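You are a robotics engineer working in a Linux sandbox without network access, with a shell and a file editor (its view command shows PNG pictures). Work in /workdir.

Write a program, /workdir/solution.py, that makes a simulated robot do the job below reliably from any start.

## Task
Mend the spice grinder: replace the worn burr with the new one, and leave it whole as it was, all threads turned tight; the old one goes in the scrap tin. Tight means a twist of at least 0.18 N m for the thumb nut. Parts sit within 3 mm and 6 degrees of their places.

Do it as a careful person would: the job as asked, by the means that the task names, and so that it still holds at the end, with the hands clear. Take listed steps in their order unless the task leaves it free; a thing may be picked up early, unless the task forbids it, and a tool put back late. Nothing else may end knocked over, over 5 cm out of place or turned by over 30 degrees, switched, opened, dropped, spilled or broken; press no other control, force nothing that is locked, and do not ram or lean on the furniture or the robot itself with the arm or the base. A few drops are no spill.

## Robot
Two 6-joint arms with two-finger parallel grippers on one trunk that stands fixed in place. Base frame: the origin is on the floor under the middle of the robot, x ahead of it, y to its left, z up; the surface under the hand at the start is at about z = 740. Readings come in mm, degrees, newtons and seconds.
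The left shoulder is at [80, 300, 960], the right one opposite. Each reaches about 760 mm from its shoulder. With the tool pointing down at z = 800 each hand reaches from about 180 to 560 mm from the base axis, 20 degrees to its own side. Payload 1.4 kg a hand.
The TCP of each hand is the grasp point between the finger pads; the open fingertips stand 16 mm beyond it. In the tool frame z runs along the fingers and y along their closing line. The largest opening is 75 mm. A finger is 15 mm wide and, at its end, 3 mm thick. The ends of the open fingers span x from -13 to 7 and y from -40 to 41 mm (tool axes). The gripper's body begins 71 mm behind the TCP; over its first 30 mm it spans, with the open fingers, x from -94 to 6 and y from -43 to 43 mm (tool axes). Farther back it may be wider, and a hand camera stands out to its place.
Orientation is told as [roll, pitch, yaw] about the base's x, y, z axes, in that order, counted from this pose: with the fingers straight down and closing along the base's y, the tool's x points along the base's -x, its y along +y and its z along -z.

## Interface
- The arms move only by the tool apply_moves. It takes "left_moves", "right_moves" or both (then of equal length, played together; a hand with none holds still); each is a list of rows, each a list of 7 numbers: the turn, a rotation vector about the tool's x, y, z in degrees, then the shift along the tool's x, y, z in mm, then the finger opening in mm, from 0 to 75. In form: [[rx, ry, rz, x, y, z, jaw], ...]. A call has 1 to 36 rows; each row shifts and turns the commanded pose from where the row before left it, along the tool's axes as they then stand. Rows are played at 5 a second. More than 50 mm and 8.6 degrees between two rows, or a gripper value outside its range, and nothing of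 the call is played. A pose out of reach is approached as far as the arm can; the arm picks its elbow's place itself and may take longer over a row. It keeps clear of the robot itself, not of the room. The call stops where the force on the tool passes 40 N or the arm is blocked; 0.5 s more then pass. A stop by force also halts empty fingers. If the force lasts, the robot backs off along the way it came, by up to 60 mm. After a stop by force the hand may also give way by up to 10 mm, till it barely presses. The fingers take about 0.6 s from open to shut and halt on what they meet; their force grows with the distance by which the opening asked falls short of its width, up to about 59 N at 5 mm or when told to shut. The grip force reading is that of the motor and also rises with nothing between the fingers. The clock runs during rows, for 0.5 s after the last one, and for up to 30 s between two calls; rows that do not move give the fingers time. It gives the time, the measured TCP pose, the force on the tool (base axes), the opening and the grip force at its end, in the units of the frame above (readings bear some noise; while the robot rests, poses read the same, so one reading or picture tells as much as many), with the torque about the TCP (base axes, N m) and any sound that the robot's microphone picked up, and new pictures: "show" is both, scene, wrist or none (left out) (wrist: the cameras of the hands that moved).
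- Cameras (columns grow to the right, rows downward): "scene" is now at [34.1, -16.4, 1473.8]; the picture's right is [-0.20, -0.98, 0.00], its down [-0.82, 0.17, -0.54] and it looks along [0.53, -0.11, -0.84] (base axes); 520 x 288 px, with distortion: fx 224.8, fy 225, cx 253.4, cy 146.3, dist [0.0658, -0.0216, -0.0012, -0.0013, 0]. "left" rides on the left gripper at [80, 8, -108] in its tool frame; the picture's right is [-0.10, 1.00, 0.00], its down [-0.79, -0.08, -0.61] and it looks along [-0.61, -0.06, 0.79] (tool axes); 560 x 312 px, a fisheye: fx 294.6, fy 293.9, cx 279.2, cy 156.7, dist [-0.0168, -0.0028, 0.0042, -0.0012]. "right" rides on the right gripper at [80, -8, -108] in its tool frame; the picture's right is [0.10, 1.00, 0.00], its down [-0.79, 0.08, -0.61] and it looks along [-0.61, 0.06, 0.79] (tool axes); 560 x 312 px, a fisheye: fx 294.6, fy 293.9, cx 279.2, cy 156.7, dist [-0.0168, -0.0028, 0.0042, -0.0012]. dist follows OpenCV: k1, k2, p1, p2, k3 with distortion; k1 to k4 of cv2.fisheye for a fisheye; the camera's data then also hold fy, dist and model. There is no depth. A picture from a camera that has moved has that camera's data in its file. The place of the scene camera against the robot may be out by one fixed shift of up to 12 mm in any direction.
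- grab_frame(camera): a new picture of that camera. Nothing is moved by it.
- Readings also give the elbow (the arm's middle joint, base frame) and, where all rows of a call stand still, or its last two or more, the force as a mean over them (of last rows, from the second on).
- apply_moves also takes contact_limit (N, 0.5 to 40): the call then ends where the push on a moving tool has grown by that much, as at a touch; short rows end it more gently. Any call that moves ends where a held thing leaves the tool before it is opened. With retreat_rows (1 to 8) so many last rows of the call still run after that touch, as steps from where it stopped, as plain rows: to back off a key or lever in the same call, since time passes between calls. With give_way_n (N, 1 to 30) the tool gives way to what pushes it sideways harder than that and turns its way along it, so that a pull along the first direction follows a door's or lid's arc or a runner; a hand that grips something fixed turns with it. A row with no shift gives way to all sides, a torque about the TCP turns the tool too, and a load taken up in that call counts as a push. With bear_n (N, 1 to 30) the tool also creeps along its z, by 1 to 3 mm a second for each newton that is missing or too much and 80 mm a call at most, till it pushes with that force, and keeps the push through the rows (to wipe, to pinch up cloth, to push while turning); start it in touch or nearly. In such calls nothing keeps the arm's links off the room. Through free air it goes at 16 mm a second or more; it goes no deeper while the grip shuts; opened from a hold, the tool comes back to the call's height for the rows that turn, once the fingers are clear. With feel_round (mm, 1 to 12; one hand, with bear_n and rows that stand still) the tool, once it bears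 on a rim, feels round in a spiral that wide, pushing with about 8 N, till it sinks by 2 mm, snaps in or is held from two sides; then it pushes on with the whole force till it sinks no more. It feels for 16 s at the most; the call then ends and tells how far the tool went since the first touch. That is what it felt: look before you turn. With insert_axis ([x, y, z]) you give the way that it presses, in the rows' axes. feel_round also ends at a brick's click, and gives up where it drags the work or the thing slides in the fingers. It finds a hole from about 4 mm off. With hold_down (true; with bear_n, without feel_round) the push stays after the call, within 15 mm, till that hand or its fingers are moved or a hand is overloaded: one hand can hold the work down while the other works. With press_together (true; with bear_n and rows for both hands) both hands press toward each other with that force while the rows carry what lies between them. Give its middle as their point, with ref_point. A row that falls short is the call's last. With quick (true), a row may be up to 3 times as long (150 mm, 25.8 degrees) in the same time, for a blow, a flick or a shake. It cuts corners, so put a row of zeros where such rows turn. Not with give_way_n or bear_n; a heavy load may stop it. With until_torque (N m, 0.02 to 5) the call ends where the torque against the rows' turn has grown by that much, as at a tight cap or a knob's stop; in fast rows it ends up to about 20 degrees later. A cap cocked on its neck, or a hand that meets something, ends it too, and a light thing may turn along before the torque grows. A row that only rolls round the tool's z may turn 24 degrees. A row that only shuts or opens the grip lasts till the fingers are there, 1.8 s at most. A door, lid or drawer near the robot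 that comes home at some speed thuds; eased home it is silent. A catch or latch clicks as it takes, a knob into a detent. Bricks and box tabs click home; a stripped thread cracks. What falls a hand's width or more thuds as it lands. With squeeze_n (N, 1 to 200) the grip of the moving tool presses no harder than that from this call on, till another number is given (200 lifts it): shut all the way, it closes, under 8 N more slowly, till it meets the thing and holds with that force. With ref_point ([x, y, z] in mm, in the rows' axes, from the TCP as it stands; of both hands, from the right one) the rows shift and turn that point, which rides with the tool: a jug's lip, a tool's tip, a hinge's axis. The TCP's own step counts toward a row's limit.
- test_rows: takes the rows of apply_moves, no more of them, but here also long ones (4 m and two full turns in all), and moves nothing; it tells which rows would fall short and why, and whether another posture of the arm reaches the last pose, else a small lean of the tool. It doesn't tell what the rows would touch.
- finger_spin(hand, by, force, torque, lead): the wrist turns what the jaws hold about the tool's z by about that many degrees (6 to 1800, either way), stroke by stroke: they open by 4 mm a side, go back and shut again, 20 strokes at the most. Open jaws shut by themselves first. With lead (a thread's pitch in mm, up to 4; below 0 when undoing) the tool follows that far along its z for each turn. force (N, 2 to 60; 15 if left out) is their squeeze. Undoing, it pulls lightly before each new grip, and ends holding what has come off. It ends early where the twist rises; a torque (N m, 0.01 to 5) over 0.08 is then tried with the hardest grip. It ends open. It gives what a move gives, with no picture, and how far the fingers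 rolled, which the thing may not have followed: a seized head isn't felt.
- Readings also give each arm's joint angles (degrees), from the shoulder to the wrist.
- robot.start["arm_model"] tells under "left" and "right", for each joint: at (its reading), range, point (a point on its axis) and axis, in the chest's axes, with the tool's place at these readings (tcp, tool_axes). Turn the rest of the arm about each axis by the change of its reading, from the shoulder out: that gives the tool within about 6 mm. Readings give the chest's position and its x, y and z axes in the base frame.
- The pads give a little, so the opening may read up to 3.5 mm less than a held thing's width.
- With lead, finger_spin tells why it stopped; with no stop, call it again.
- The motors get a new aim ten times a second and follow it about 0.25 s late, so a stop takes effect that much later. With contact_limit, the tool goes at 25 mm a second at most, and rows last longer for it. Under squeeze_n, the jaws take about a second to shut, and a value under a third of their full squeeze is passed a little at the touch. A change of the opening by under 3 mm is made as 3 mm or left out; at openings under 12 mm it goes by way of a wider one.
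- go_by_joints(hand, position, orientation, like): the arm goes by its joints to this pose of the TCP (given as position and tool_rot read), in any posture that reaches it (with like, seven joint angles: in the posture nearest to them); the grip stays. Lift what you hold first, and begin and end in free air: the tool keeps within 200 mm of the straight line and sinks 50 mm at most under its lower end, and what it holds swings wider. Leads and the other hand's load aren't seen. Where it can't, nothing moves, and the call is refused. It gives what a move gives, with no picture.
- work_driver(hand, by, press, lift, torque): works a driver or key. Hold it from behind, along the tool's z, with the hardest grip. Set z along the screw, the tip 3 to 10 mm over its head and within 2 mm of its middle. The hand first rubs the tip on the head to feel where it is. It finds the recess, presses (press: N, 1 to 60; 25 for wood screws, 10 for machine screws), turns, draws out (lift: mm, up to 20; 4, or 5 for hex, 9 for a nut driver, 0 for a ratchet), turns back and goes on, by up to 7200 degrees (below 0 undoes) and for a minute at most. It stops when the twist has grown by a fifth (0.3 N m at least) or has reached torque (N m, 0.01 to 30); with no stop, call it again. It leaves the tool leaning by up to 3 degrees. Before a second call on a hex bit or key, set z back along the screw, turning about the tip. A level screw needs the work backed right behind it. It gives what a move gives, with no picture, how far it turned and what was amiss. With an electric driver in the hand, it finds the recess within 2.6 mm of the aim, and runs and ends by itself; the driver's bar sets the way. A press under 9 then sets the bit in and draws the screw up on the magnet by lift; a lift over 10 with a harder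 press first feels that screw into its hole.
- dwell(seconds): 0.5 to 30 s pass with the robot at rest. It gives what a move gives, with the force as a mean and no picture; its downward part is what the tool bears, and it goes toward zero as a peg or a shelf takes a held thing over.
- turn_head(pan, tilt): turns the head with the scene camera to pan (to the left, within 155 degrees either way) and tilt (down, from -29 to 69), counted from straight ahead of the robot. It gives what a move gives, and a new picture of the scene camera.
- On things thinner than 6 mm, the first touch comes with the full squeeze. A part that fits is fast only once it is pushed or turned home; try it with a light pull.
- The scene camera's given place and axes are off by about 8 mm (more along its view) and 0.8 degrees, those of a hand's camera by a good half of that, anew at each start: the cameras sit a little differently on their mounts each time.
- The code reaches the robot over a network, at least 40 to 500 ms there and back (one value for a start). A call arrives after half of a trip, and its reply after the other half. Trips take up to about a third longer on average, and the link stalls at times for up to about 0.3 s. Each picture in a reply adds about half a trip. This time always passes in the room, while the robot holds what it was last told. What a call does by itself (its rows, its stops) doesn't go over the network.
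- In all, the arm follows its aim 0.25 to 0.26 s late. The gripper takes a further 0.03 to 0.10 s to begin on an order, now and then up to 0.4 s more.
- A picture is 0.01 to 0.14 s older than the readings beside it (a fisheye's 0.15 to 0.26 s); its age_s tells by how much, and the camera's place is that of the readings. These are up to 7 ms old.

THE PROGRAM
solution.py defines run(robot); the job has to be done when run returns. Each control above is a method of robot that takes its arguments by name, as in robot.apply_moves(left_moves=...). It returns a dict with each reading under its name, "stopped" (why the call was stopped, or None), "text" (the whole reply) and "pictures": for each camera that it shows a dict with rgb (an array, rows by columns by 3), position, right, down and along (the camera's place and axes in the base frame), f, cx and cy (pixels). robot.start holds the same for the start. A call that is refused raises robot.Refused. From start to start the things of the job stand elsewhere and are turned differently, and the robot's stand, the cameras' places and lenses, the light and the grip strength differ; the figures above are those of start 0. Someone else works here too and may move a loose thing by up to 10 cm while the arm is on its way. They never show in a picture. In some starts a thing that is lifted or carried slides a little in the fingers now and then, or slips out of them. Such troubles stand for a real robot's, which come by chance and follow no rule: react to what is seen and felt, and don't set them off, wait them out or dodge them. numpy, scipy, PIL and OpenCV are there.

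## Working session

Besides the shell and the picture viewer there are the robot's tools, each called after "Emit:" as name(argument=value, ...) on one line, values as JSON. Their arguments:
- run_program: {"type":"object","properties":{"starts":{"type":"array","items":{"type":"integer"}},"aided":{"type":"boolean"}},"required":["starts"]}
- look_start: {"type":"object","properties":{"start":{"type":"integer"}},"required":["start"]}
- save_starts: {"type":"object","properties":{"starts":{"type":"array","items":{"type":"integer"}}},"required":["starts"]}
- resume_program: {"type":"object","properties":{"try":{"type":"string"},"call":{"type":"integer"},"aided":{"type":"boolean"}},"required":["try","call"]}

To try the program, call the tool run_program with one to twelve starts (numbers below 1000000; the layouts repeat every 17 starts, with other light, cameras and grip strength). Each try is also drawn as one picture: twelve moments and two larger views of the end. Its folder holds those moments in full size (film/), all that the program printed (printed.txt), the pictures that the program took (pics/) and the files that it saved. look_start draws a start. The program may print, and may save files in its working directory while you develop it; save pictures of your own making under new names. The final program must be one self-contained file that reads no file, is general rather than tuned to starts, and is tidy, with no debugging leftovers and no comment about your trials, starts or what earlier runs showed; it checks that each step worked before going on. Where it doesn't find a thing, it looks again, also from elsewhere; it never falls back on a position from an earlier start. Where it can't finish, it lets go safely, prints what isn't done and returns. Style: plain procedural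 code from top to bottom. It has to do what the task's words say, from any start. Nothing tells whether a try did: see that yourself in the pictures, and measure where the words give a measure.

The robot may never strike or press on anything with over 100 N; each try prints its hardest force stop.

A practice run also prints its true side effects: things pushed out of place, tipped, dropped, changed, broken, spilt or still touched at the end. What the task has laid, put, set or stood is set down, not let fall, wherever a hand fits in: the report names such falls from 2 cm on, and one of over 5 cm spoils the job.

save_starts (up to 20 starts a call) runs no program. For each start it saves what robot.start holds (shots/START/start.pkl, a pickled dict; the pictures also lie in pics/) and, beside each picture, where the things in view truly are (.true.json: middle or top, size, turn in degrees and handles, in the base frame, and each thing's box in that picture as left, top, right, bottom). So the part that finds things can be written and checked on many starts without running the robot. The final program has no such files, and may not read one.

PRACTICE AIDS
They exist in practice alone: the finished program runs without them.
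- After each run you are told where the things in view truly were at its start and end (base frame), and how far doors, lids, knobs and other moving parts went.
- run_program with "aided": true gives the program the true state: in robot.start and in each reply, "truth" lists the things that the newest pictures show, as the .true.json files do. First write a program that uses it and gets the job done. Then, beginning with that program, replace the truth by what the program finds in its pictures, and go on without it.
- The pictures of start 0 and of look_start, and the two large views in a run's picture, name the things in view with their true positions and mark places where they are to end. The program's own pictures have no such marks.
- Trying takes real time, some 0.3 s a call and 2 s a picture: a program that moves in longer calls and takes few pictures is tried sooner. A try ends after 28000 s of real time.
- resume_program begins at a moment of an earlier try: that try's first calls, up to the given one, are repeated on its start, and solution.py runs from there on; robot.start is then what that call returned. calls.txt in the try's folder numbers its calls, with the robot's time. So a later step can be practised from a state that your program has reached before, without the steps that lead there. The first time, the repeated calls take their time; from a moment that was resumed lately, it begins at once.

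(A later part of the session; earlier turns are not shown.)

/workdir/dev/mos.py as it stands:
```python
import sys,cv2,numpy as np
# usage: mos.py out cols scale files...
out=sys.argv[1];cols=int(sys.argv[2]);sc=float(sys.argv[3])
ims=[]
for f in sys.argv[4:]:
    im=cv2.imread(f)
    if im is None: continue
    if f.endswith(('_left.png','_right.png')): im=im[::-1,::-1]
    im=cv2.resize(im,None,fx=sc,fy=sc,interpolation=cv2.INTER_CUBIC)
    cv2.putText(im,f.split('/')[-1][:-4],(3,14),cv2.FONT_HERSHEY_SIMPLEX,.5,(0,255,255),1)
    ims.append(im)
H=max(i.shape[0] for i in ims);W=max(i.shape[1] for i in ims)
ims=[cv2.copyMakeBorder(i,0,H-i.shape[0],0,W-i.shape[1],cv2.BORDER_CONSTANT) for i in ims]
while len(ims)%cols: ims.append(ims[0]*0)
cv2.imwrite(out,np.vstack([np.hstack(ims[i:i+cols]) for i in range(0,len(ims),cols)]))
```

```bash
cd /workdir/runs/017_start30; grep -n "CHECKPOINT\|TROUBLE\|STOPPED" log.txt; echo; awk '/CHECKPOINT.*10 nut/{f=1} f' log.txt | cut -c1-220 | head -150
```

```text
2:CHECKPOINT 00_camera call 0
7:CHECKPOINT 01_nut call 7
69:STOPPED None .1, 0.0, 37.7, 39.7, 125.3, 44.7] | right_elbow: [202.8, -71.0, 1045.0] | right hand out of reach, approached as far as the arm can: row 5 (row 5: the arm would meet the other arm; short by 6.0 mm and 0.0 degrees) | right joints allow a turn about the tool's z of: [70.0, 0.0] | chest position: [-0.2, -0.0, 960.0] | chest axes: [[1.0, 0.0, 0.0], [0.0, 1.0, 0.0], [0.0, 0.0, 1.0]] | head pan, tilt: [-12.2, 51.2]
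70:TROUBLE 85.0 ('the arm was stopped (None)',)
217:CHECKPOINT 02_crank call 203
234:CHECKPOINT 03_hopper call 227
254:CHECKPOINT 04_ring call 251
274:CHECKPOINT 05_worn_burr call 278
308:CHECKPOINT 06_new_burr call 305
367:CHECKPOINT 07_ring call 386
403:CHECKPOINT 08_hopper call 425
437:CHECKPOINT 09_crank call 458
471:CHECKPOINT 10_nut call 496
497:TROUBLE 944.8 ('the nut is not down in its seat',)
507:TROUBLE 963.9 ('the nut does not come up',)
516:STOPPED stopped in row 3 (right hand): the held thing left the tool; the commanded pose is now the measured one 0.0 | right_joint angles: [24.2, 26.7, 0.0, 71.9, 51.5, 91.3, 2.4] | right_elbow: [186.1, -243.2, 1196.1] | right joints allow a turn about the tool's z of: [120.0, -120.0] | chest position: [-0.2, -0.0, 960.0] | chest axes: [[1.0, 0.0, 0.0], [0.0, 1.0, 0.0], [0.0, 0.0, 1.0]] | head pan, tilt: [-12.2, 51.2] | stopped in row 3 (right hand): the held thing left the tool; the commanded pose is now the measured one
517:TROUBLE 983.4 ('the arm was stopped (stopped in row 3 (right hand): the held thing left the tool; the commanded pose is now the measured one)',)
552:TROUBLE 1034.1 ('the nut does not come up',)
556:TROUBLE 1039.5 ('the grinder is not where it was', 'grinder')
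558:STOPPED stopped in row 7 (right hand): the held thing left the tool; the commanded pose is now the measured one 46.1 | right_joint angles: [7.9, 18.3, 0.0, 73.4, 76.0, 90.3, 2.2] | right_elbow: [162.1, -286.0, 1211.1] | right joints allow a turn about the tool's z of: [120.0, -120.0] | chest position: [-0.2, -0.0, 960.0] | chest axes: [[1.0, 0.0, 0.0], [0.0, 1.0, 0.0], [0.0, 0.0, 1.0]] | head pan, tilt: [-12.2, 51.2] | stopped in row 7 (right hand): the held thing left the tool; the commanded pose is now the measured one
559:TROUBLE 1045.3 ('the arm was stopped (stopped in row 7 (right hand): the held thing left the tool; the commanded pose is now the measured one)',)
723:CHECKPOINT 11_crank call 788
```

```bash
cd /workdir/runs/017_start30; sed -n 55,90p log.txt | cut -c1-200; echo ...; sed -n 470,600p log.txt | cut -c1-260
```

```text
  travel 20 838 0 [ 297.47 -100.74 1010.  ] 1 10 1
  travel 20 1010 2 [ 359.44 -219.77 1010.  ] 1 17 1
  travel 20 1009 0 [ 365.29 -353.83 1010.  ] 1 7 1
  travel 20 1009 0 [ 322.89 -464.27 1010.  ] 1 6 1
    try 0.53 -> share 0.50 all 0.65 [539.86 191.78 737.19] [0.02 0.   1.  ]
    try 0.41 -> share 0.52 all 0.67 [541.11 190.06 736.4 ] [0.   0.04 1.  ]
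    try 0.38 -> share 0.39 all 0.56 [537.83 190.19 738.61] [-0.   -0.01  1.  ]
    try 0.37 -> share 0.50 all 0.61 [533.42 186.94 739.94] [ 0.18 -0.09  0.98]
    try 0.30 -> share 0.32 all 0.47 [532.67 188.92 739.84] [ 0.08 -0.06  0.99]
    try 0.28 -> share 0.51 all 0.62 [534.14 186.67 739.38] [ 0.19 -0.11  0.98]
    try 0.26 -> share 0.23 all 0.40 [544.09 182.72 740.04] [-0.05 -0.    1.  ]
    try 0.25 -> share 0.31 all 0.47 [543.1  190.87 738.79] [-0.05 -0.03  1.  ]
  recognise tin 0.67 [541.11 190.06 736.4 ] [0.   0.04 1.  ] 85
  travel 20 969 0 [446.55 180.91 809.  ] 1 24 16
STOPPED None .1, 0.0, 37.7, 39.7, 125.3, 44.7] | right_elbow: [202.8, -71.0, 1045.0] | right hand out of reach, approached as far as the arm can: row 5 (row 5: the arm would meet the other arm; short 
TROUBLE 85.0 ('the arm was stopped (None)',)
  travel 20 835 0 [ 297.47 -100.74 1010.  ] 1 14 1
  travel 20 997 0 [ 359.44 -219.77 1010.  ] 1 7 1
  travel 20 1009 0 [ 365.29 -353.83 1010.  ] 1 7 1
  travel 20 1009 2 [ 322.89 -464.27 1010.  ] 1 16 1
    try 0.54 -> share 0.56 all 0.70 [541.2  188.86 737.49] [0.01 0.04 1.  ]
    try 0.41 -> share 0.49 all 0.65 [541.87 188.27 737.38] [-0.01  0.05  1.  ]
    try 0.39 -> share 0.34 all 0.53 [540.61 186.25 739.21] [0.04 0.   1.  ]
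    try 0.37 -> share 0.47 all 0.57 [535.8  183.57 736.99] [ 0.1  -0.04  0.99]
    try 0.32 -> share 0.32 all 0.47 [544.64 189.09 739.17] [-0.11 -0.04  0.99]
    try 0.30 -> share 0.22 all 0.38 [542.56 180.86 738.58] [0.06 0.01 1.  ]
    try 0.27 -> share 0.23 all 0.39 [544.02 181.91 739.86] [-0.03  0.05  1.  ]
    try 0.26 -> share 0.30 all 0.46 [544.26 189.73 739.2 ] [-0.11 -0.02  0.99]
  recognise tin 0.7 [541.2  188.86 737.49] [0.01 0.04 1.  ] 87
  travel 20 969 0 [446.63 179.83 809.  ] 1 23 16
  travel 20 921 0 [495.57  67.13 884.  ] 4 10 3
  travel 20 854 0 [492.1  138.97 814.  ] 1 6 3
    try 0.48 -> share 0.67 all 0.73 [548.73 191.15 743.93] [ 0.   -0.01  1.  ]
    try 0.46 -> share 0.56 all 0.65 [549.42 196.22 742.86] [0.01 0.01 1.  ]
    try 0.33 -> share 0.34 all 0.50 [555.18 191.78 742.78] [-0.    0.02  1.  ]
    try 0.30 -> share 0.34 all 0.50 [555.04 191.77 742.78] [-0.    0.02  1.  ]
...
===== 10 nut t 903.8 view 113 bias [ 0.4  -1.67 -1.02  1.66  0.93  1.53]
CHECKPOINT 10_nut call 496
  choose nut cost 0 pitch 30 side 0 0 22 lean 30
  travel 20 953 0 [359.55 103.28 793.19] 2 8 10
  part nut 114 0.65 [-0.87  0.28 -1.4   0.17 -0.07  0.  ]
  part nut 115 0.72 [ 1.45 -1.78 -0.04  0.27  0.    0.02]
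  settle 2 [-0.05 -0.24 -0.68]
  part nut 116 0.73 [ 0.1  -0.04  0.48  0.1  -0.01  0.04]
921.3 gripped w 24.6 34.4 F [-0.78, 0.09, 2.88] T [-0.06, 0.0, -0.1]  base [484, -112, 828] y-121 t0 | nut [364, 103, 749] y-84 t0
  lift [-0.62  0.43  0.44 -0.06 -0.1  -0.  ]
  lift [ 1.38  0.46  1.64  0.1   0.1  -0.05]
  grip 117 0.7 [-0.2  -0.03 -0.24  0.01 -0.23 -0.01] w 24.6
  travel 20 960 0 [ 489.51 -112.53  952.17] 10 8 2
  grip 118 0.76 [-0.21  0.06  0.3  -0.04  0.08  0.02] w 24.6
  grinder 118 0.74 [-3.95 -2.57 -0.06 -0.25  0.18  0.02]
  hover [ 7.34  0.3  16.05 -0.59 -0.28 -0.82]
  settle 2 [ 0.03 -0.52 -0.04]
  grip 119 0.69 [-0.02  0.01  0.03 -0.05 -0.05  0.03] w 24.6
  grinder 119 0.73 [-3.03 -2.61  1.27 -0.14 -0.16 -0.08]
  hover [ 0.18 -0.14 -1.38 -0.04  0.62  0.13]
  grip 120 0.69 [ 0.09 -0.04  0.05  0.03  0.11 -0.02] w 24.6
  grinder 120 0.7 [-2.78 -1.63  0.94 -0.28 -0.57  0.25]
  sink 1 5.5 [ 1.12 -0.27  0.12 -0.01  0.02 69.68] [6.56 1.67 1.95]
937.8 down w 24.6 34.0 F [6.56, 1.67, 1.95] T [0.15, 0.26, 0.08]  base [484, -112, 828] y-121 t0 | nut [489, -115, 920] y-114 t0
  grinder 121 0.7 [-1.13 -3.58 -3.96 -0.3   0.23 -0.06]
  on shaft nut 0.64 [-1.79 -0.92  8.32  0.36 -1.98 -0.37]
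944.8 fitted w 38.7 0.1 F [-6.38, -5.7, -2.99] T [0.04, 0.02, 0.08]  base [484, -112, 828] y-121 t0 | new burr [490, -115, 824] y145 t0 | ring [490, -115, 827] y-122 t0 | hopper [489, -115, 855] y-122 t0 | crank [471, -145, 908] y-121 t5 | nut [489, -115, 920]
TROUBLE 944.8 ('the nut is not down in its seat',)
  choose nut cost 0 pitch 30 side 0 0 22 lean 30
  travel 20 978 0 [ 487.45 -116.02  958.99] 1 11 2
  part nut 122 0.78 [ 0.12  0.34  1.12 -0.05  0.08 -0.15]
  part nut 123 0.7 [ 0.3   0.22  0.41 -0.04  0.25  0.03]
  settle 1 [ 0.    0.08 -0.48]
  part nut 124 0.68 [-0.21 -0.44 -0.55 -0.01  0.56  0.  ]
959.2 gripped w 25.0 34.0 F [0.67, 0.86, 2.28] T [-0.03, 0.09, 0.09]  base [484, -112, 828] y-121 t0 | nut [489, -115, 920] y177 t0
  lift [-10.18  -5.16 -27.19  -1.52   3.37  -0.2 ]
  lift [ -9.85  -5.25 -25.48  -1.66   3.74  -0.2 ]
TROUBLE 963.9 ('the nut does not come up',)
  travel 20 966 0 [ 490.05 -112.2   953.69] 2 3 2
  grip 125 0.79 [ 1.18 -0.08  5.37  0.21 -3.6  -0.05] w 24.4
  grinder 125 0.73 [-2.48 -2.22  2.18 -0.07 -0.64 -0.5 ]
  hover [ 0.47 -0.64 -7.18 -0.28 -0.22 -0.33]
  settle 5 [-0.7   0.   -0.05]
  grip 126 0.74 [ 1.25 -0.    6.16  0.23 -0.87 -0.03] w 24.4
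  grinder 126 0.7 [-3.75 -1.08  3.59 -0.03 -0.12  0.2 ]
  hover [ 0.43 -0.26 -7.55  0.56 -0.64  0.8 ]
STOPPED stopped in row 3 (right hand): the held thing left the tool; the commanded pose is now the measured one 0.0 | right_joint angles: [24.2, 26.7, 0.0, 71.9, 51.5, 91.3, 2.4] | right_elbow: [186.1, -243.2, 1196.1] | right joints allow a turn about the tool
TROUBLE 983.4 ('the arm was stopped (stopped in row 3 (right hand): the held thing left the tool; the commanded pose is now the measured one)',)
  travel 20 1010 0 [ 297.47 -100.74 1010.  ] 1 5 1
  travel 20 1010 2 [ 359.44 -219.77 1010.  ] 1 17 1
  travel 20 1010 0 [ 365.29 -353.83 1010.  ] 1 7 1
  travel 20 1008 0 [ 322.89 -464.27 1010.  ] 1 6 1
    try 0.59 -> share 0.56 all 0.63 [ 477.09 -110.51  920.67] [ 1.   -0.07  0.01]
    try 0.57 -> share 0.52 all 0.61 [ 477.25 -108.82  921.02] [ 0.97 -0.24  0.  ]
    try 0.56 -> share 0.54 all 0.60 [ 499.95 -107.74  919.75] [-0.94 -0.35 -0.01]
    try 0.55 -> share 0.52 all 0.59 [ 484.3  -121.86  919.5 ] [0.45 0.9  0.  ]
    try 0.54 -> share 0.53 all 0.61 [ 478.95 -119.93  921.34] [ 0.7   0.72 -0.01]
    try 0.53 -> share 0.54 all 0.60 [ 499.11 -108.52  916.3 ] [-0.99 -0.11  0.01]
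    try 0.53 -> share 0.73 all 0.71 [ 492.23 -111.19  906.43] [-0.01  0.01  1.  ]
    try 0.52 -> share 0.51 all 0.59 [ 479.35 -116.88  919.64] [0.87 0.49 0.  ]
  recognise nut 0.71 [ 492.23 -111.19  906.43] [-0.01  0.01  1.  ] 0
  travel 20 984 0 [448.98 -98.44 984.95] 1 16 1
  travel 20 984 0 [ 472.14 -151.45  984.95] 1 13 1
  travel 20 983 0 [ 450.91 -129.16  984.95] 1 7 1
    try 0.56 -> share 0.73 all 0.79 [ 489.23 -112.63  911.49] [ 0.   -0.02  1.  ]
    try 0.50 -> share 0.45 all 0.61 [ 480.1  -119.44  922.51] [0.78 0.62 0.01]
    try 0.50 -> share 0.40 all 0.56 [ 478.4  -113.26  921.62] [ 0.99  0.1  -0.02]
    try 0.49 -> share 0.45 all 0.60 [ 478.9  -115.85  921.48] [0.95 0.31 0.02]
    try 0.45 -> share 0.47 all 0.62 [ 479.11 -117.12  921.83] [0.91 0.42 0.01]
    try 0.45 -> share 0.44 all 0.58 [ 484.88 -120.21  919.53] [0.54 0.84 0.01]
    try 0.44 -> share 0.46 all 0.60 [ 478.48 -110.6   922.11] [ 0.97 -0.22  0.04]
    try 0.42 -> share 0.37 all 0.54 [ 501.3  -111.38  920.52] [-1.   -0.06  0.02]
  recognise nut 0.79 [ 489.23 -112.63  911.49] [ 0.   -0.02  1.  ] -2
  choose nut cost 0 pitch 30 side 0 0 22 lean 30
  travel 20 980 0 [ 484.99 -114.49  960.12] 1 2 2
  part nut 134 0.83 [-0.45  1.52  0.07 -0.27 -0.02 -0.06]
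  part nut 135 0.69 [ 0.03 -0.01 -0.14 -0.17  0.18 -0.09]
  settle 0 [ 0.7  -0.03  0.2 ]
  part nut 136 0.73 [-0.39 -0.01 -0.48 -0.23  0.08 -0.17]
1029.3 gripped w 24.6 35.5 F [-0.52, -1.24, 1.75] T [0.09, 0.11, 0.07]  base [482, -111, 828] y-120 t0 | nut [488, -114, 920] y-172 t0
  lift [ -6.52  -2.8  -30.22  -1.23   3.06  -0.06]
  lift [ -7.39  -3.88 -29.9   -1.81   3.79  -0.01]
TROUBLE 1034.1 ('the nut does not come up',)
  travel 20 961 0 [ 490.61 -112.01  954.31] 2 3 2
  grip 137 0.8 [ -2.36  -0.19   2.04   0.42 -11.67  -0.21] w 24.6
  grinder 137 0.18 [ 2.25  1.24  1.38  0.36 -0.33 -0.11]
TROUBLE 1039.5 ('the grinder is not where it was', 'grinder')
  travel 20 982 0 [ 333.88 -358.22 1010.  ] 3 9 1
STOPPED stopped in row 7 (right hand): the held thing left the tool; the commanded pose is now the measured one 46.1 | right_joint angles: [7.9, 18.3, 0.0, 73.4, 76.0, 90.3, 2.2] | right_elbow: [162.1, -286.0, 1211.1] | right joints allow a turn about the tool
TROUBLE 1045.3 ('the arm was stopped (stopped in row 7 (right hand): the held thing left the tool; the commanded pose is now the measured one)',)
  travel 20 1010 0 [ 333.88 -358.22 1010.  ] 1 5 1
  travel 20 1010 0 [ 333.88 -241.78 1010.  ] 1 7 1
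  travel 20 1009 0 [ 297.45 -151.62 1010.  ] 1 5 1
    try 0.44 -> share 0.65 all 0.70 [ 443.95 -133.81  735.28] [0.02 0.01 1.  ]
    try 0.40 -> share 0.62 all 0.64 [ 443.74 -133.87  734.52] [0.03 0.01 1.  ]
    try 0.32 -> share 0.55 all 0.61 [ 443.75 -134.04  735.23] [0.02 0.01 1.  ]
    try 0.29 -> share 0.59 all 0.63 [ 443.82 -134.02  735.66] [0.02 0.   1.  ]
    try 0.22 -> share 0.65 all 0.69 [ 443.9  -134.05  735.59] [0.02 0.01 1.  ]
    try 0.21 -> share 0.28 all 0.39 [ 440.22 -131.93  736.29] [ 0.06 -0.02  1.  ]
    try 0.21 -> share 0.51 all 0.58 [ 440.31 -132.94  736.65] [ 0.04 -0.01  1.  ]
    try 0.20 -> share 0.65 all 0.70 [ 443.78 -134.12  735.78] [0.02 0.01 1.  ]
  recognise grinder 0.7 [ 443.95 -133.81  735.28] [0.02 0.01 1.  ] -118
    try 0.34 -> share 0.74 all 0.75 [ 447.35 -131.12  736.53] [0.01 0.   1.  ]
    try 0.31 -> share 0.67 all 0.71 [ 447.28 -131.17  736.54] [0.01 0.   1.  ]
    try 0.23 -> share 0.35 all 0.43 [ 443.23 -136.45  738.54] [ 0.   -0.07  1.  ]
    try 0.22 -> share 0.61 all 0.64 [ 447.54 -131.1   736.11] [0.01 0.   1.  ]
    try 0.13 -> share 0.23 all 0.35 [ 448.9  -137.46  740.24] [-0.01  0.03  1.  ]
    try 0.13 -> share 0.67 all 0.71 [ 447.25 -131.24  736.67] [0.01 0.   1.  ]
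    try 0.12 -> share 0.23 all 0.32 [ 437.11 -135.44  737.39] [-0.01 -0.    1.  ]
    try 0.12 -> share 0.18 all 0.30 [ 449.2  -131.88  738.4 ] [0.01 0.04 1.  ]
  recognise grinder 0.75 [ 447.35 -131.12  736.53] [0.01 0.   1.  ] -118
    try 0.42 -> share 0.71 all 0.74 [ 449.15 -132.04  737.29] [0.01 0.   1.  ]
    try 0.36 -> share 0.68 all 0.68 [ 448.94 -132.03  737.47] [0.01 0.   1.  ]
    try 0.36 -> share 0.67 all 0.72 [ 448.96 -131.98  737.52] [0.01 0.   1.  ]
    try 0.32 -> share 0.68 all 0.68 [ 448.84 -132.06  737.55] [0.01 0.   1.  ]
    try 0.23 -> share 0.64 all 0.65 [ 454.72 -130.23  737.35] [-0.03 -0.01  1.  ]
    try 0.17 -> share 0.68 all 0.73 [ 449.   -131.96  737.49] [0.01 0.   1.  ]
    try 0.16 -> share 0.29 all 0.38 [ 452.14 -132.13  736.39] [-0.01  0.01  1.  ]
    try 0.16 -> share 0.29 all 0.42 [ 441.76 -128.29  737.1 ] [ 0.06 -0.02  1.  ]
  recognise grinder 0.74 [ 449.15 -132.04  737.29] [0.01 0.   1.  ] -118
  travel 20 990 0 [ 392.35 -155.1   990.  ] 1 6 1
survey (25, 0, 60, 250) 0.61 [ 5.44 -2.85 -1.38 -0.01  0.09 -0.4 ]
  travel 20 965 0 [ 425.93 -124.32  965.  ] 1 7 1
survey (30, -45, 30, 225) 0.56 [ 1.13  5.38  1.25  0.33 -0.54  0.32]
  travel 20 985 0 [ 438.73 -161.35  965.  ] 2 14 2
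survey (30, 45, 30, 225) 0.47 [-0.65 -2.75  1.42 -1.03  0.24  0.52]
  travel 20 964 0 [ 431.52 -141.36  975.  ] 1 8 1
survey (15, 0, 20, 235) 0.54 [-2.16  0.97  1.76  0.08 -0.03  0.44]
  travel 20 970 0 [ 390.28 -229.28  850.  ] 1 9 7
survey (45, 35, 115, 110) 0.67 [ 0.16  0.3  -0.12 -0.64 -0.46 -0.67]
  travel 20 850 0 [ 331.22 -182.6   830.  ] 2 8 2
```

```bash
cd /workdir/runs/017_start19; grep -n "CHECKPOINT\|TROUBLE\|STOPPED" log.txt | cut -c1-200; awk '/CHECKPOINT.*10_nut/{f=1} f' log.txt | grep -v "settle\|^  grinder\|  travel" | cut -c1-200 | head -120
```

```text
2:CHECKPOINT 00_camera call 0
7:CHECKPOINT 01_nut call 7
201:CHECKPOINT 02_crank call 198
218:CHECKPOINT 03_hopper call 222
238:CHECKPOINT 04_ring call 245
258:CHECKPOINT 05_worn_burr call 276
292:CHECKPOINT 06_new_burr call 301
323:CHECKPOINT 07_ring call 334
377:CHECKPOINT 08_hopper call 404
408:CHECKPOINT 09_crank call 438
442:CHECKPOINT 10_nut call 472
661:TROUBLE 1567.0 ('the nut does not turn tight',)
788:CHECKPOINT 11_crank call 1061
CHECKPOINT 10_nut call 472
  choose nut cost 0 pitch 30 side 0 0 22 lean 30
  part nut 107 0.65 [-1.67  1.96 -1.47  0.12 -0.26  0.07]
  part nut 108 0.63 [-0.63  0.64  0.16  0.1  -0.08  0.05]
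  part nut 109 0.64 [-0.53 -0.65  0.4   0.03  0.03  0.01]
931.3 gripped w 24.5 30.9 F [-0.56, -0.4, 3.12] T [-0.08, 0.04, -0.09]  base [536, -260, 828] y-122 t0 | nut [502, -60, 749] y-79 t0
  lift [ 1.63 -1.74 -2.18 -0.24  0.06 -0.8 ]
  lift [-0.9  -1.8  -0.22 -0.04  0.27  0.44]
  grip 110 0.71 [-0.03 -0.04 -0.1  -0.06 -0.11  0.03] w 24.5
  grip 111 0.6 [ 0.07  0.    0.15 -0.08  0.1   0.04] w 24.5
  hover [ 7.26 -5.85 17.13  0.16  0.29 -0.95]
  grip 112 0.76 [-0.07  0.08  0.02 -0.01  0.06  0.01] w 24.5
  hover [ 0.42 -2.02 -0.8  -1.05 -0.12  0.35]
  grip 113 0.81 [-0.15  0.05  0.16  0.04  0.13 -0.02] w 24.5
  hover [ 0.47 -0.81 -0.9  -0.68  0.1   0.5 ]
  grip 114 0.86 [-0.05 -0.01  0.09  0.01  0.1   0.  ] w 24.5
  hover [ 0.16  1.36 -0.52 -0.44  0.09  0.74]
  grip 115 0.79 [-0.09 -0.03  0.09  0.04  0.05 -0.03] w 24.5
  hover [ 0.33 -0.19 -0.35 -0.92  0.14  0.49]
  grip 116 0.72 [ 0.21 -0.05 -0.12 -0.02 -0.03  0.02] w 24.5
  sink 1 5.5 [ 0.29 -0.55  0.14 -0.45 -0.08 68.92] [6.35 0.05 1.65]
966.5 down w 24.5 30.9 F [6.35, 0.05, 1.65] T [-0.07, 0.21, 0.0]  base [536, -260, 828] y-122 t0 | nut [541, -264, 920] y-104 t0
  on shaft nut 0.74 [-0.52 -0.29  5.47 -0.19 -0.35 -0.02]
974.1 fitted w 38.5 0.0 F [-8.1, -2.43, -2.41] T [0.05, -0.04, 0.03]  base [536, -260, 828] y-122 t0 | new burr [541, -263, 824] y150 t0 | ring [541, -263, 827] y-122 t0 | hopper [541, -263, 855] y-11
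  on shaft nut 0.71 [ 0.91  0.34  8.81 -0.33  1.12  0.56]
  on shaft nut 0.65 [-1.08 -0.24  7.66  0.95 -0.92 -0.19]
997.8 screw 1 left 50 net 0.00 w 24.8 25.6 F [-5.85, -1.7, -2.18] T [-0.11, 0.07, 0.09]  base [536, -260, 828] y-122 t0 | nut [541, -264, 920] y96 t0
1000.6 screw 1 left 0 net 0.01 w 24.8 24.8 F [-8.39, -3.08, -2.22] T [0.02, 0.17, 0.08]  base [536, -260, 828] y-122 t0 | nut [541, -264, 920] y45 t0
  on shaft nut 0.72 [-0.55 -0.3   5.29  0.59 -0.63 -0.17]
1020.1 screw 2 left 50 net 0.03 w 25.2 24.2 F [-6.43, -0.72, -0.08] T [-0.05, -0.11, 0.12]  base [536, -260, 828] y-122 t0 | nut [541, -264, 920] y-44 t0
1022.8 screw 2 left 0 net 0.01 w 25.2 24.5 F [-8.36, -2.43, 0.01] T [0.0, 0.17, 0.08]  base [536, -260, 828] y-122 t0 | nut [541, -264, 919] y-94 t0
  on shaft nut 0.74 [-0.48 -0.09  4.64  0.47 -0.4   0.06]
1042.8 screw 3 left 50 net -0.03 w 24.8 24.8 F [-6.48, -0.77, -1.26] T [-0.23, -0.02, 0.06]  base [536, -260, 828] y-122 t0 | nut [541, -264, 919] y178 t0
1045.6 screw 3 left 0 net 0.02 w 24.8 24.5 F [-7.64, -2.22, 0.14] T [0.07, 0.22, 0.09]  base [536, -260, 828] y-122 t0 | nut [541, -264, 919] y128 t0
  on shaft nut 0.75 [-0.41 -0.11  4.33  0.43 -0.37 -0.06]
1059.7 screw 4 left 50 net 0.01 w 24.8 24.8 F [-6.32, -0.61, 0.21] T [-0.21, -0.04, 0.12]  base [536, -260, 828] y-122 t0 | nut [541, -264, 919] y38 t0
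1062.5 screw 4 left 0 net -0.01 w 24.8 25.0 F [-7.99, -2.59, -0.6] T [0.03, 0.24, 0.06]  base [536, -260, 828] y-122 t0 | nut [541, -264, 919] y-13 t0
  on shaft nut 0.72 [-0.48 -0.07  3.86  0.24 -0.47 -0.01]
1075.6 screw 5 left 50 net -0.01 w 25.2 24.8 F [-6.24, -0.96, 0.12] T [-0.24, 0.02, 0.08]  base [536, -260, 828] y-122 t0 | nut [541, -264, 918] y-102 t0
1078.4 screw 5 left 0 net 0.00 w 24.8 24.7 F [-7.26, -2.31, 0.2] T [-0.02, 0.19, 0.08]  base [536, -260, 828] y-122 t0 | nut [541, -264, 918] y-152 t0
  on shaft nut 0.77 [-0.38 -0.01  3.39  0.41 -0.33  0.08]
1091.2 screw 6 left 50 net 0.05 w 24.5 24.8 F [-6.17, -0.59, -0.11] T [-0.27, 0.04, 0.15]  base [536, -260, 828] y-122 t0 | nut [541, -264, 918] y119 t0
1094.0 screw 6 left 0 net 0.03 w 24.5 24.9 F [-7.59, -2.04, -0.1] T [-0.05, 0.3, 0.12]  base [536, -260, 828] y-122 t0 | nut [541, -264, 918] y69 t0
  on shaft nut 0.77 [-0.33 -0.03  3.03  0.33 -0.21  0.04]
1108.3 screw 7 left 50 net 0.00 w 24.8 26.4 F [-6.65, -0.55, 0.22] T [-0.17, 0.06, 0.1]  base [536, -260, 828] y-122 t0 | nut [541, -264, 918] y-22 t0
1111.2 screw 7 left 0 net -0.03 w 24.8 26.3 F [-8.17, -2.71, 0.01] T [0.02, 0.2, 0.04]  base [536, -260, 828] y-122 t0 | nut [541, -264, 918] y-73 t0
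  on shaft nut 0.7 [-0.35 -0.01  2.63  0.46 -0.26 -0.  ]
1126.6 screw 8 left 50 net 0.05 w 25.2 24.9 F [-7.18, -0.59, 0.25] T [-0.21, 0.04, 0.15]  base [536, -260, 828] y-122 t0 | nut [541, -264, 917] y-161 t0
1129.4 screw 8 left 0 net 0.00 w 24.8 24.5 F [-8.21, -2.59, -0.11] T [-0.04, 0.19, 0.08]  base [536, -260, 828] y-122 t0 | nut [541, -264, 917] y149 t0
  on shaft nut 0.67 [-0.34 -0.1   2.27  0.36 -0.32  0.1 ]
1142.2 screw 9 left 50 net -0.01 w 24.8 25.8 F [-6.6, -0.56, -0.08] T [-0.26, 0.04, 0.09]  base [536, -260, 828] y-122 t0 | nut [541, -264, 917] y59 t0
1145.0 screw 9 left 0 net 0.01 w 24.8 25.8 F [-7.61, -1.92, 0.3] T [-0.02, 0.31, 0.09]  base [536, -260, 828] y-122 t0 | nut [541, -264, 917] y10 t0
  on shaft nut 0.68 [-0.33 -0.01  1.89  0.49 -0.35  0.1 ]
1159.1 screw 10 left 50 net 0.02 w 24.8 25.1 F [-6.63, -0.78, -0.75] T [-0.19, 0.07, 0.13]  base [536, -260, 828] y-122 t0 | nut [541, -264, 917] y-80 t0
1161.9 screw 10 left 0 net -0.01 w 24.8 25.2 F [-7.69, -2.02, -0.16] T [-0.02, 0.28, 0.07]  base [536, -260, 828] y-122 t0 | nut [541, -264, 916] y-131 t0
  on shaft nut 0.65 [-0.42  0.01  1.45  0.41 -0.33  0.02]
1174.9 screw 11 left 50 net -0.03 w 24.8 24.4 F [-6.2, -0.82, 0.1] T [-0.2, 0.0, 0.07]  base [536, -260, 828] y-122 t0 | nut [541, -264, 916] y140 t0
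1177.7 screw 11 left 0 net 0.01 w 24.8 24.1 F [-7.7, -2.17, -0.05] T [-0.05, 0.2, 0.08]  base [536, -260, 828] y-122 t0 | nut [541, -264, 916] y91 t0
  on shaft nut 0.67 [-0.4  -0.05  1.12  0.34 -0.33 -0.04]
1188.5 screw 12 left 120 net 0.02 w 24.8 25.7 F [7.25, -1.02, 1.92] T [-0.05, -0.21, 0.13]  base [536, -260, 828] y-122 t0 | nut [541, -264, 916] y71 t0
1190.5 screw 12 left 100 net -0.03 w 24.8 25.4 F [6.92, -0.4, 1.24] T [-0.09, 0.15, 0.09]  base [536, -260, 828] y-122 t0 | nut [541, -264, 916] y51 t0
1192.4 screw 12 left 80 net -0.03 w 24.8 25.5 F [6.25, 0.02, 1.71] T [-0.19, -0.11, 0.1]  base [536, -260, 828] y-122 t0 | nut [541, -264, 916] y31 t0
1194.6 screw 12 left 60 net -0.00 w 24.8 25.7 F [-3.11, -0.7, 0.06] T [-0.19, 0.08, 0.11]  base [536, -260, 828] y-122 t0 | nut [541, -264, 916] y11 t0
1196.7 screw 12 left 40 net -0.00 w 24.8 25.2 F [-6.13, -1.18, 0.42] T [-0.25, 0.16, 0.1]  base [536, -260, 828] y-122 t0 | nut [541, -264, 916] y-9 t0
1198.7 screw 12 left 20 net 0.04 w 24.8 25.7 F [-7.1, -2.39, 0.16] T [-0.09, 0.29, 0.12]  base [536, -260, 828] y-122 t0 | nut [541, -264, 916] y-29 t0
1200.7 screw 12 left 0 net 0.00 w 24.8 25.3 F [-7.69, -2.76, -0.22] T [-0.03, 0.35, 0.08]  base [536, -260, 828] y-122 t0 | nut [541, -264, 916] y-49 t0
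  on shaft nut 0.66 [-0.32 -0.09  0.76  0.54 -0.21  0.11]
1211.5 screw 13 left 120 net -0.03 w 24.8 24.4 F [6.64, -0.95, 1.56] T [-0.07, -0.19, 0.08]  base [536, -260, 828] y-122 t0 | nut [541, -264, 916] y-69 t0
1213.7 screw 13 left 100 net -0.04 w 24.8 24.8 F [6.25, -0.67, 2.09] T [-0.13, -0.1, 0.08]  base [536, -260, 828] y-122 t0 | nut [541, -264, 916] y-90 t0
1215.7 screw 13 left 80 net -0.02 w 24.8 23.7 F [6.1, -0.31, 2.04] T [-0.12, -0.04, 0.11]  base [536, -260, 828] y-122 t0 | nut [541, -264, 915] y-110 t0
1217.7 screw 13 left 60 net 0.02 w 24.8 25.1 F [-6.05, -0.63, 0.01] T [-0.16, 0.06, 0.13]  base [536, -260, 828] y-122 t0 | nut [541, -264, 915] y-130 t0
1219.7 screw 13 left 40 net 0.03 w 24.8 24.9 F [-6.94, -1.59, 0.24] T [-0.12, -0.03, 0.12]  base [536, -260, 828] y-122 t0 | nut [541, -264, 915] y-150 t0
1221.8 screw 13 left 20 net -0.03 w 24.8 25.0 F [-7.15, -1.76, -0.09] T [-0.08, 0.24, 0.05]  base [536, -260, 828] y-122 t0 | nut [541, -264, 915] y-170 t0
1223.8 screw 13 left 0 net -0.01 w 24.8 24.7 F [-7.79, -2.62, 0.09] T [-0.04, 0.25, 0.07]  base [536, -260, 828] y-122 t0 | nut [541, -264, 915] y170 t0
  on shaft nut 0.66 [-0.3  -0.08  0.34  0.44 -0.21  0.11]
1234.6 screw 14 left 120 net -0.04 w 24.8 23.9 F [6.47, -1.04, 1.97] T [0.0, -0.11, 0.08]  base [536, -260, 828] y-122 t0 | nut [541, -264, 915] y150 t0
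1236.6 screw 14 left 100 net 0.00 w 24.8 23.7 F [6.45, -0.55, 1.44] T [-0.14, -0.12, 0.12]  base [536, -260, 828] y-122 t0 | nut [541, -264, 915] y131 t0
1238.6 screw 14 left 80 net -0.04 w 24.8 24.0 F [6.23, -0.28, 1.96] T [-0.08, -0.02, 0.09]  base [536, -260, 828] y-122 t0 | nut [541, -264, 915] y111 t0
1240.6 screw 14 left 60 net -0.01 w 24.8 23.9 F [-4.33, -1.0, 0.17] T [-0.1, 0.0, 0.1]  base [536, -260, 828] y-122 t0 | nut [541, -264, 915] y91 t0
1242.6 screw 14 left 40 net 0.00 w 24.8 23.6 F [-6.25, -1.4, 0.38] T [-0.16, 0.05, 0.1]  base [536, -260, 828] y-122 t0 | nut [541, -264, 915] y72 t0
1244.5 screw 14 left 20 net -0.01 w 24.8 24.0 F [-7.05, -2.13, -0.38] T [-0.14, 0.15, 0.08]  base [536, -260, 828] y-122 t0 | nut [541, -264, 915] y53 t0
1246.5 screw 14 left 0 net -0.01 w 24.8 26.0 F [-8.31, -2.64, 0.4] T [-0.03, 0.2, 0.07]  base [536, -260, 828] y-122 t0 | nut [541, -264, 915] y34 t0
  on shaft nut 0.76 [-0.45 -0.05  0.02  0.59 -0.35  0.06]
1258.9 screw 15 left 120 net -0.04 w 24.8 25.1 F [6.99, -1.65, 1.11] T [-0.04, -0.09, 0.07]  base [536, -260, 828] y-122 t0 | nut [541, -264, 915] y13 t0
1260.9 screw 15 left 100 net -0.03 w 24.8 24.9 F [6.63, -0.73, 1.84] T [-0.11, -0.11, 0.09]  base [536, -260, 828] y-122 t0 | nut [541, -264, 915] y-7 t0
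1263.0 screw 15 left 80 net 0.00 w 24.8 24.1 F [6.79, 0.14, 0.75] T [-0.25, -0.01, 0.13]  base [536, -260, 828] y-122 t0 | nut [541, -264, 915] y-27 t0
1265.0 screw 15 left 60 net 0.01 w 24.8 24.2 F [-4.34, -0.21, -1.57] T [-0.22, 0.11, 0.12]  base [536, -260, 828] y-122 t0 | nut [541, -264, 915] y-47 t0
1267.0 screw 15 left 40 net -0.01 w 24.8 24.5 F [-5.89, -1.14, -2.19] T [-0.28, 0.07, 0.09]  base [536, -260, 828] y-122 t0 | nut [541, -264, 915] y-67 t0
1269.0 screw 15 left 20 net 0.04 w 24.8 25.0 F [-6.26, -1.94, -1.88] T [-0.09, 0.31, 0.13]  base [536, -260, 828] y-122 t0 | nut [541, -264, 915] y-87 t0
1271.0 screw 15 left 0 net 0.13 w 24.8 24.1 F [-7.85, -2.44, -1.79] T [-0.01, 0.3, 0.2]  base [536, -260, 828] y-122 t0 | nut [541, -264, 914] y-107 t0
  on shaft nut 0.56 [-0.63 -0.15  1.47  1.61 -0.78  0.07]
1285.1 screw 16 left 50 net 0.25 w 24.5 28.4 F [-6.03, -2.13, -2.66] T [-0.05, -0.04, 0.37]  base [536, -260, 828] y-122 t0 | nut [541, -264, 914] y-150 t0
1287.9 screw 16 left 0 net 0.08 w 24.8 31.3 F [-8.18, -3.19, 0.19] T [0.03, -0.02, 0.19]  base [536, -260, 828] y-122 t0 | nut [541, -264, 914] y-151 t0
  on shaft nut 0.69 [-0.6   0.06  0.08 -0.01 -0.58 -0.08]
  on shaft nut 0.66 [-0.37 -0.23  0.09  0.53 -0.35 -0.05]
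1315.0 undo 0 w 24.5 28.7 F None T [-0.13, 0.16, -0.09]  base [536, -260, 828] y-122 t0 | nut [541, -264, 915] y-33 t0
  on shaft nut 0.58 [-0.3  -0.3   0.26  0.64 -0.2  -0.07]
1330.4 undo 1 w 25.2 31.6 F None T [-0.1, 0.03, -0.09]  base [536, -260, 828] y-122 t0 | nut [541, -264, 915] y105 t0
  on shaft nut 0.6 [-0.38 -0.3   0.69  0.46 -0.31 -0.04]
1345.8 undo 2 w 24.8 31.3 F None T [-0.1, 0.19, -0.05]  base [536, -260, 828] y-122 t0 | nut [541, -264, 915] y-119 t0
  on shaft nut 0.59 [-0.29 -0.22  1.07  0.7  -0.35 -0.07]
1368.1 undo 3 w 24.8 30.4 F None T [-0.11, -0.32, -0.07]  base [536, -260, 828] y-122 t0 | nut [541, -264, 916] y20 t0
  on shaft nut 0.62 [-0.35 -0.25  1.48  0.31 -0.15  0.07]
1383.4 undo 4 w 24.8 30.9 F None T [-0.11, 0.01, -0.09]  base [536, -260, 828] y-122 t0 | nut [541, -264, 916] y158 t0
  on shaft nut 0.59 [-0.39 -0.26  1.77  0.58 -0.22 -0.12]
1397.0 undo 5 w 24.8 31.4 F None T [-0.22, -0.09, -0.06]  base [536, -260, 828] y-122 t0 | nut [541, -264, 917] y-62 t0
  on shaft nut 0.6 [-0.43 -0.26  2.24  0.37 -0.27 -0.02]
1412.1 undo 6 w 24.8 31.3 F None T [-0.11, -0.02, -0.07]  base [536, -260, 828] y-122 t0 | nut [541, -264, 917] y78 t0
  on shaft nut 0.59 [-0.4  -0.29  2.61  0.5  -0.2  -0.15]
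1426.0 undo 7 w 24.8 30.5 F None T [-0.17, 0.04, -0.04]  base [536, -260, 828] y-122 t0 | nut [541, -264, 917] y-146 t0
  on shaft nut 0.62 [-0.46 -0.3   2.92  0.39 -0.05 -0.11]
1439.4 undo 8 w 24.8 30.2 F None T [-0.1, 0.13, -0.07]  base [536, -260, 828] y-122 t0 | nut [541, -264, 918] y-7 t0
  on shaft nut 0.61 [-0.38 -0.28  3.3   0.59 -0.11 -0.14]
1454.6 undo 9 w 24.8 31.2 F None T [-0.11, 0.04, -0.1]  base [536, -260, 828] y-122 t0 | nut [541, -264, 918] y132 t0
  on shaft nut 0.65 [-0.43 -0.31  3.67  0.55 -0.14 -0.11]
1468.4 undo 10 w 24.8 31.9 F None T [-0.16, 0.08, -0.05]  base [536, -260, 828] y-122 t0 | nut [541, -264, 919] y-90 t0
  on shaft nut 0.69 [-0.43 -0.34  4.15  0.45  0.04 -0.02]
1482.2 undo 11 w 24.8 31.1 F None T [-0.08, 0.06, -0.08]  base [536, -260, 828] y-122 t0 | nut [541, -264, 919] y49 t0
  on shaft nut 0.65 [-0.43 -0.34  4.48  0.59 -0.19 -0.01]
1498.8 undo 12 w 24.8 31.1 F None T [-0.09, 0.02, -0.06]  base [536, -260, 828] y-122 t0 | nut [541, -264, 919] y-173 t0
```

```bash
cd /workdir/dev; cat mdl.py; cat > ov.py <<'E'
import sys,re,glob,cv2,numpy as np
# usage: ov.py run  -> prints which overlay file numbers belong to log lines (approx by order)
E
cd ../runs/017_start30; ls o*.jpg | wc -l; grep -c "^  grinder\|on shaft\|^  part\|^  grip\|^survey\|recognise" log.txt; grep "^  grinder\|on shaft\|^  part\|^  grip\|^survey\|recognise" log.txt | grep -n "grinder 121\|grinder 120" ; cd ../017_start19;  grep "^  grinder\|on shaft\|^  part\|^  grip\|^survey\|recognise" log.txt | grep -n -B1 "on shaft nut 0.71 \[ 0.91\|on shaft nut 0.65 \[-1.08\|on shaft nut 0.56 \[-0.63\|on shaft nut 0.72 \[-0.55"
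```

```text
from vis import *
FP=dict(x=7.1,t=2.8,fx=-5.2,fz=15.3,y1=7.5,z1=-11.4,y2=24.1,f1=-27,f2=-59,sz=-63.0,s0=35,s1=21)
def finger(sg,slider,P=FP):
    x=P['x'];mid=[(x,0,P['z1']),(x,P['y1'],P['z1']),(P['f1'],0,P['z1']),(P['f1'],2,P['z1'])]
    tip=[(x,0,16),(x,P['t'],16),(P['fx'],0,P['fz']),(P['fx'],2,P['fz'])]
    root=[(x,0,-51.4),(x,P['y2'],-51.4),(P['f2'],0,-51.4),(P['f2'],2,-51.4)]
    m=np.array([1,sg,1])
    out=[solid(np.array(tip+mid)*m,DARK,False),solid(np.array(mid+root)*m,DARK,False),solid(np.array([(a,b,c) for a in(7.2,-60) for b in(0,25) for c in(-51,-72)])*m,None)]
    if slider: out.append(solid(np.array([(a,b,c) for a in(7,-20) for b in(-P['s0'],P['s1']) for c in(P['sz'],-75)])*m,DARK,False))
    return out
def shifted(s,d):
    s=dict(s);d=np.array(d,float)
    for k in('a','b','middle'): s[k]=s[k]+d
    p=s['planes'].copy();p[:,3]-=p[:,:3]@d;s['planes']=p;return s
_F={}
def hand(h,w,P=FP):
    key=(h,tuple(P.values()))
    if key not in _F: _F[key]=[finger(sg,(sg<0)==(h=='right'),P) for sg in(1,-1)]+[block((-94,-45,-130),(6,45,-71.5),None)]
    a,b,c=_F[key]
    return [shifted(s,(0,w/2,0)) for s in a]+[shifted(s,(0,-w/2,0)) for s in b]+[c]
al=unit([-0.609,0.06,0.791]);ri=unit([0.098,0.995,0]);ri=unit(ri-al*(ri@al));CR=frame([79.7,-7.8,-108.4],np.column_stack([ri,np.cross(al,ri),al]))
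CL=np.diag([1.,-1,1,1])@CR@np.diag([-1.,1,1,1]);NOM={'right':CR,'left':CL}
def handeye(h,pic,w):
    T,sh,cov=search(hand(h,w),np.eye(4),doubt([6,4,7],.4),[(pic,NOM[h],[])],pivot=NOM[h][:3,3])
    return inv(T)@NOM[h],sh
GP=dict(foot=62,f0=2,f1=12,fr=3,box=50,top=56,t0=64,t1=72,tr=3,scr=44,col=27,c1=78,cyl=27,h1=106,rim=44,h2=134,h3=135,tube=10,u1=152,hub=10.5,u2=166,aw=6,a0=152,a1=157,ax=75,kx=68.5,kr=11.5,k1=188,k0=6,neck=8,n1=171,nr=13,n2=183)
def base_m(P):
    return [block((-P['foot'],-P['foot'],P['f0']),(P['foot'],P['foot'],P['f1']),GREEN,P['fr']),
      block((-P['box'],-P['box'],P['f1']-1),(P['box'],P['box'],P['t0']+1),OTHER,creases=False),
      block((-P['top'],-P['top'],P['t0']),(P['top'],P['top'],P['t1']),GREEN,P['tr']),
      lathe([(P['col'],P['t1']),(P['col'],P['c1'])],GREEN,creases=False),block((-8,-75,15),(8,-50,45),None)]+[lathe([(3.8,P['t1']),(3.5,P['t1']+1)],BRASS,(a*P['scr'],b*P['scr']),False,16) for a in(-1,1) for b in(-1,1)]
def hopper_m(P):
    return [lathe([(P['cyl'],P['c1']),(P['cyl'],P['h1'])],BRASS,creases=False),lathe([(P['cyl'],P['h1']),(P['rim'],P['h2'])],BRASS),lathe([(P['tube'],120),(P['tube'],P['u1'])],BRASS)]
def crank_m(P):
    k=P['kr']
    return [block((-P['hub'],-P['hub'],P['u1']),(P['hub'],P['hub'],P['u2']),GREEN),block((5,-P['aw'],P['a0']),(P['ax'],P['aw'],P['a1']),GREEN,1.5),
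      lathe([(P['k0'],P['a1']),(k-.7,P['k1']-14),(k,P['k1']-9),(k-.3,P['k1']-4),(k-2,P['k1']-1.2),(k-5,P['k1'])],None,(P['kx'],0),False,24)]
def nut_m(P):
    return [lathe([(P['neck'],P['u2']),(P['neck'],P['n1']+1)],BRASS,creases=False),lathe([(P['nr'],P['n1']),(P['nr'],P['n2'])],BRASS)]
def whole(P=GP): return base_m(P)+hopper_m(P)+crank_m(P)+nut_m(P)
def overlay(pic,items,sc=2,crop=None,gamma=.7,label=None):
    flip=pic['model']=='fisheye';H,W=pic['rgb'].shape[:2]
    im=(255*(pic['rgb'][:,:,::-1]/255.)**gamma).astype(np.uint8)
    if flip: im=im[::-1,::-1]
    im=cv2.resize(im,None,fx=sc,fy=sc,interpolation=cv2.INTER_CUBIC)
    for solids,T,view,col in items:
        m=visible(solids,T,view)
        if not len(m): continue
        u=in_picture(m,T,view)[0]
        if flip: u=[W-1,H-1]-u
        for p in (u+.5)*sc-.5: cv2.circle(im,(int(p[0]*16),int(p[1]*16)),10,col,-1,cv2.LINE_AA,4)
    if crop: im=im[int(crop[1]*sc):int(crop[3]*sc),int(crop[0]*sc):int(crop[2]*sc)].copy()
    if label: cv2.putText(im,label,(3,14),0,.5,(0,255,255),1)
    return im
def tile(ims,cols,out):
    H=max(i.shape[0] for i in ims);W=max(i.shape[1] for i in ims)
    ims=[cv2.copyMakeBorder(i,0,H-i.shape[0],0,W-i.shape[1],cv2.BORDER_CONSTANT) for i in ims]
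    while len(ims)%cols: ims.append(ims[0]*0)
    cv2.imwrite(out,np.vstack([np.hstack(ims[i:i+cols]) for i in range(0,len(ims),cols)]))
def diff(A,B):
    "shift and turn (outer axes) from B to A"
    return np.r_[A[:3,3]-B[:3,3],Rotation.from_matrix(A[:3,:3]@B[:3,:3].T).as_rotvec(degrees=True)]
225
225
150:  grinder 120 0.7 [-2.78 -1.63  0.94 -0.28 -0.57  0.25]
151:  grinder 121 0.7 [-1.13 -3.58 -3.96 -0.3   0.23 -0.06]
153-  grinder 118 0.54 [-0.16 -2.12 -1.68  0.27 -0.86  0.28]
154:  on shaft nut 0.71 [ 0.91  0.34  8.81 -0.33  1.12  0.56]
155-  grinder 119 0.53 [ 0.59  0.07 -1.43 -0.48 -0.14 -0.07]
156:  on shaft nut 0.65 [-1.08 -0.24  7.66  0.95 -0.92 -0.19]
157-  grinder 120 0.65 [-1.69 -1.21  0.26 -0.13  0.15 -0.25]
158:  on shaft nut 0.72 [-0.55 -0.3   5.29  0.59 -0.63 -0.17]
--
185-  grinder 134 0.58 [-0.33 -1.6  -2.33 -0.92 -0.05  0.12]
186:  on shaft nut 0.56 [-0.63 -0.15  1.47  1.61 -0.78  0.07]
```

```bash
cd /workdir/runs; python3 ../dev/mos.py /tmp/a.png 2 0.8 017_start30/o151.jpg 017_start30/o152.jpg 017_start19/o153.jpg 017_start19/o155.jpg 017_start19/o185.jpg 017_start19/o186.jpg
```

```text
(no output)
```

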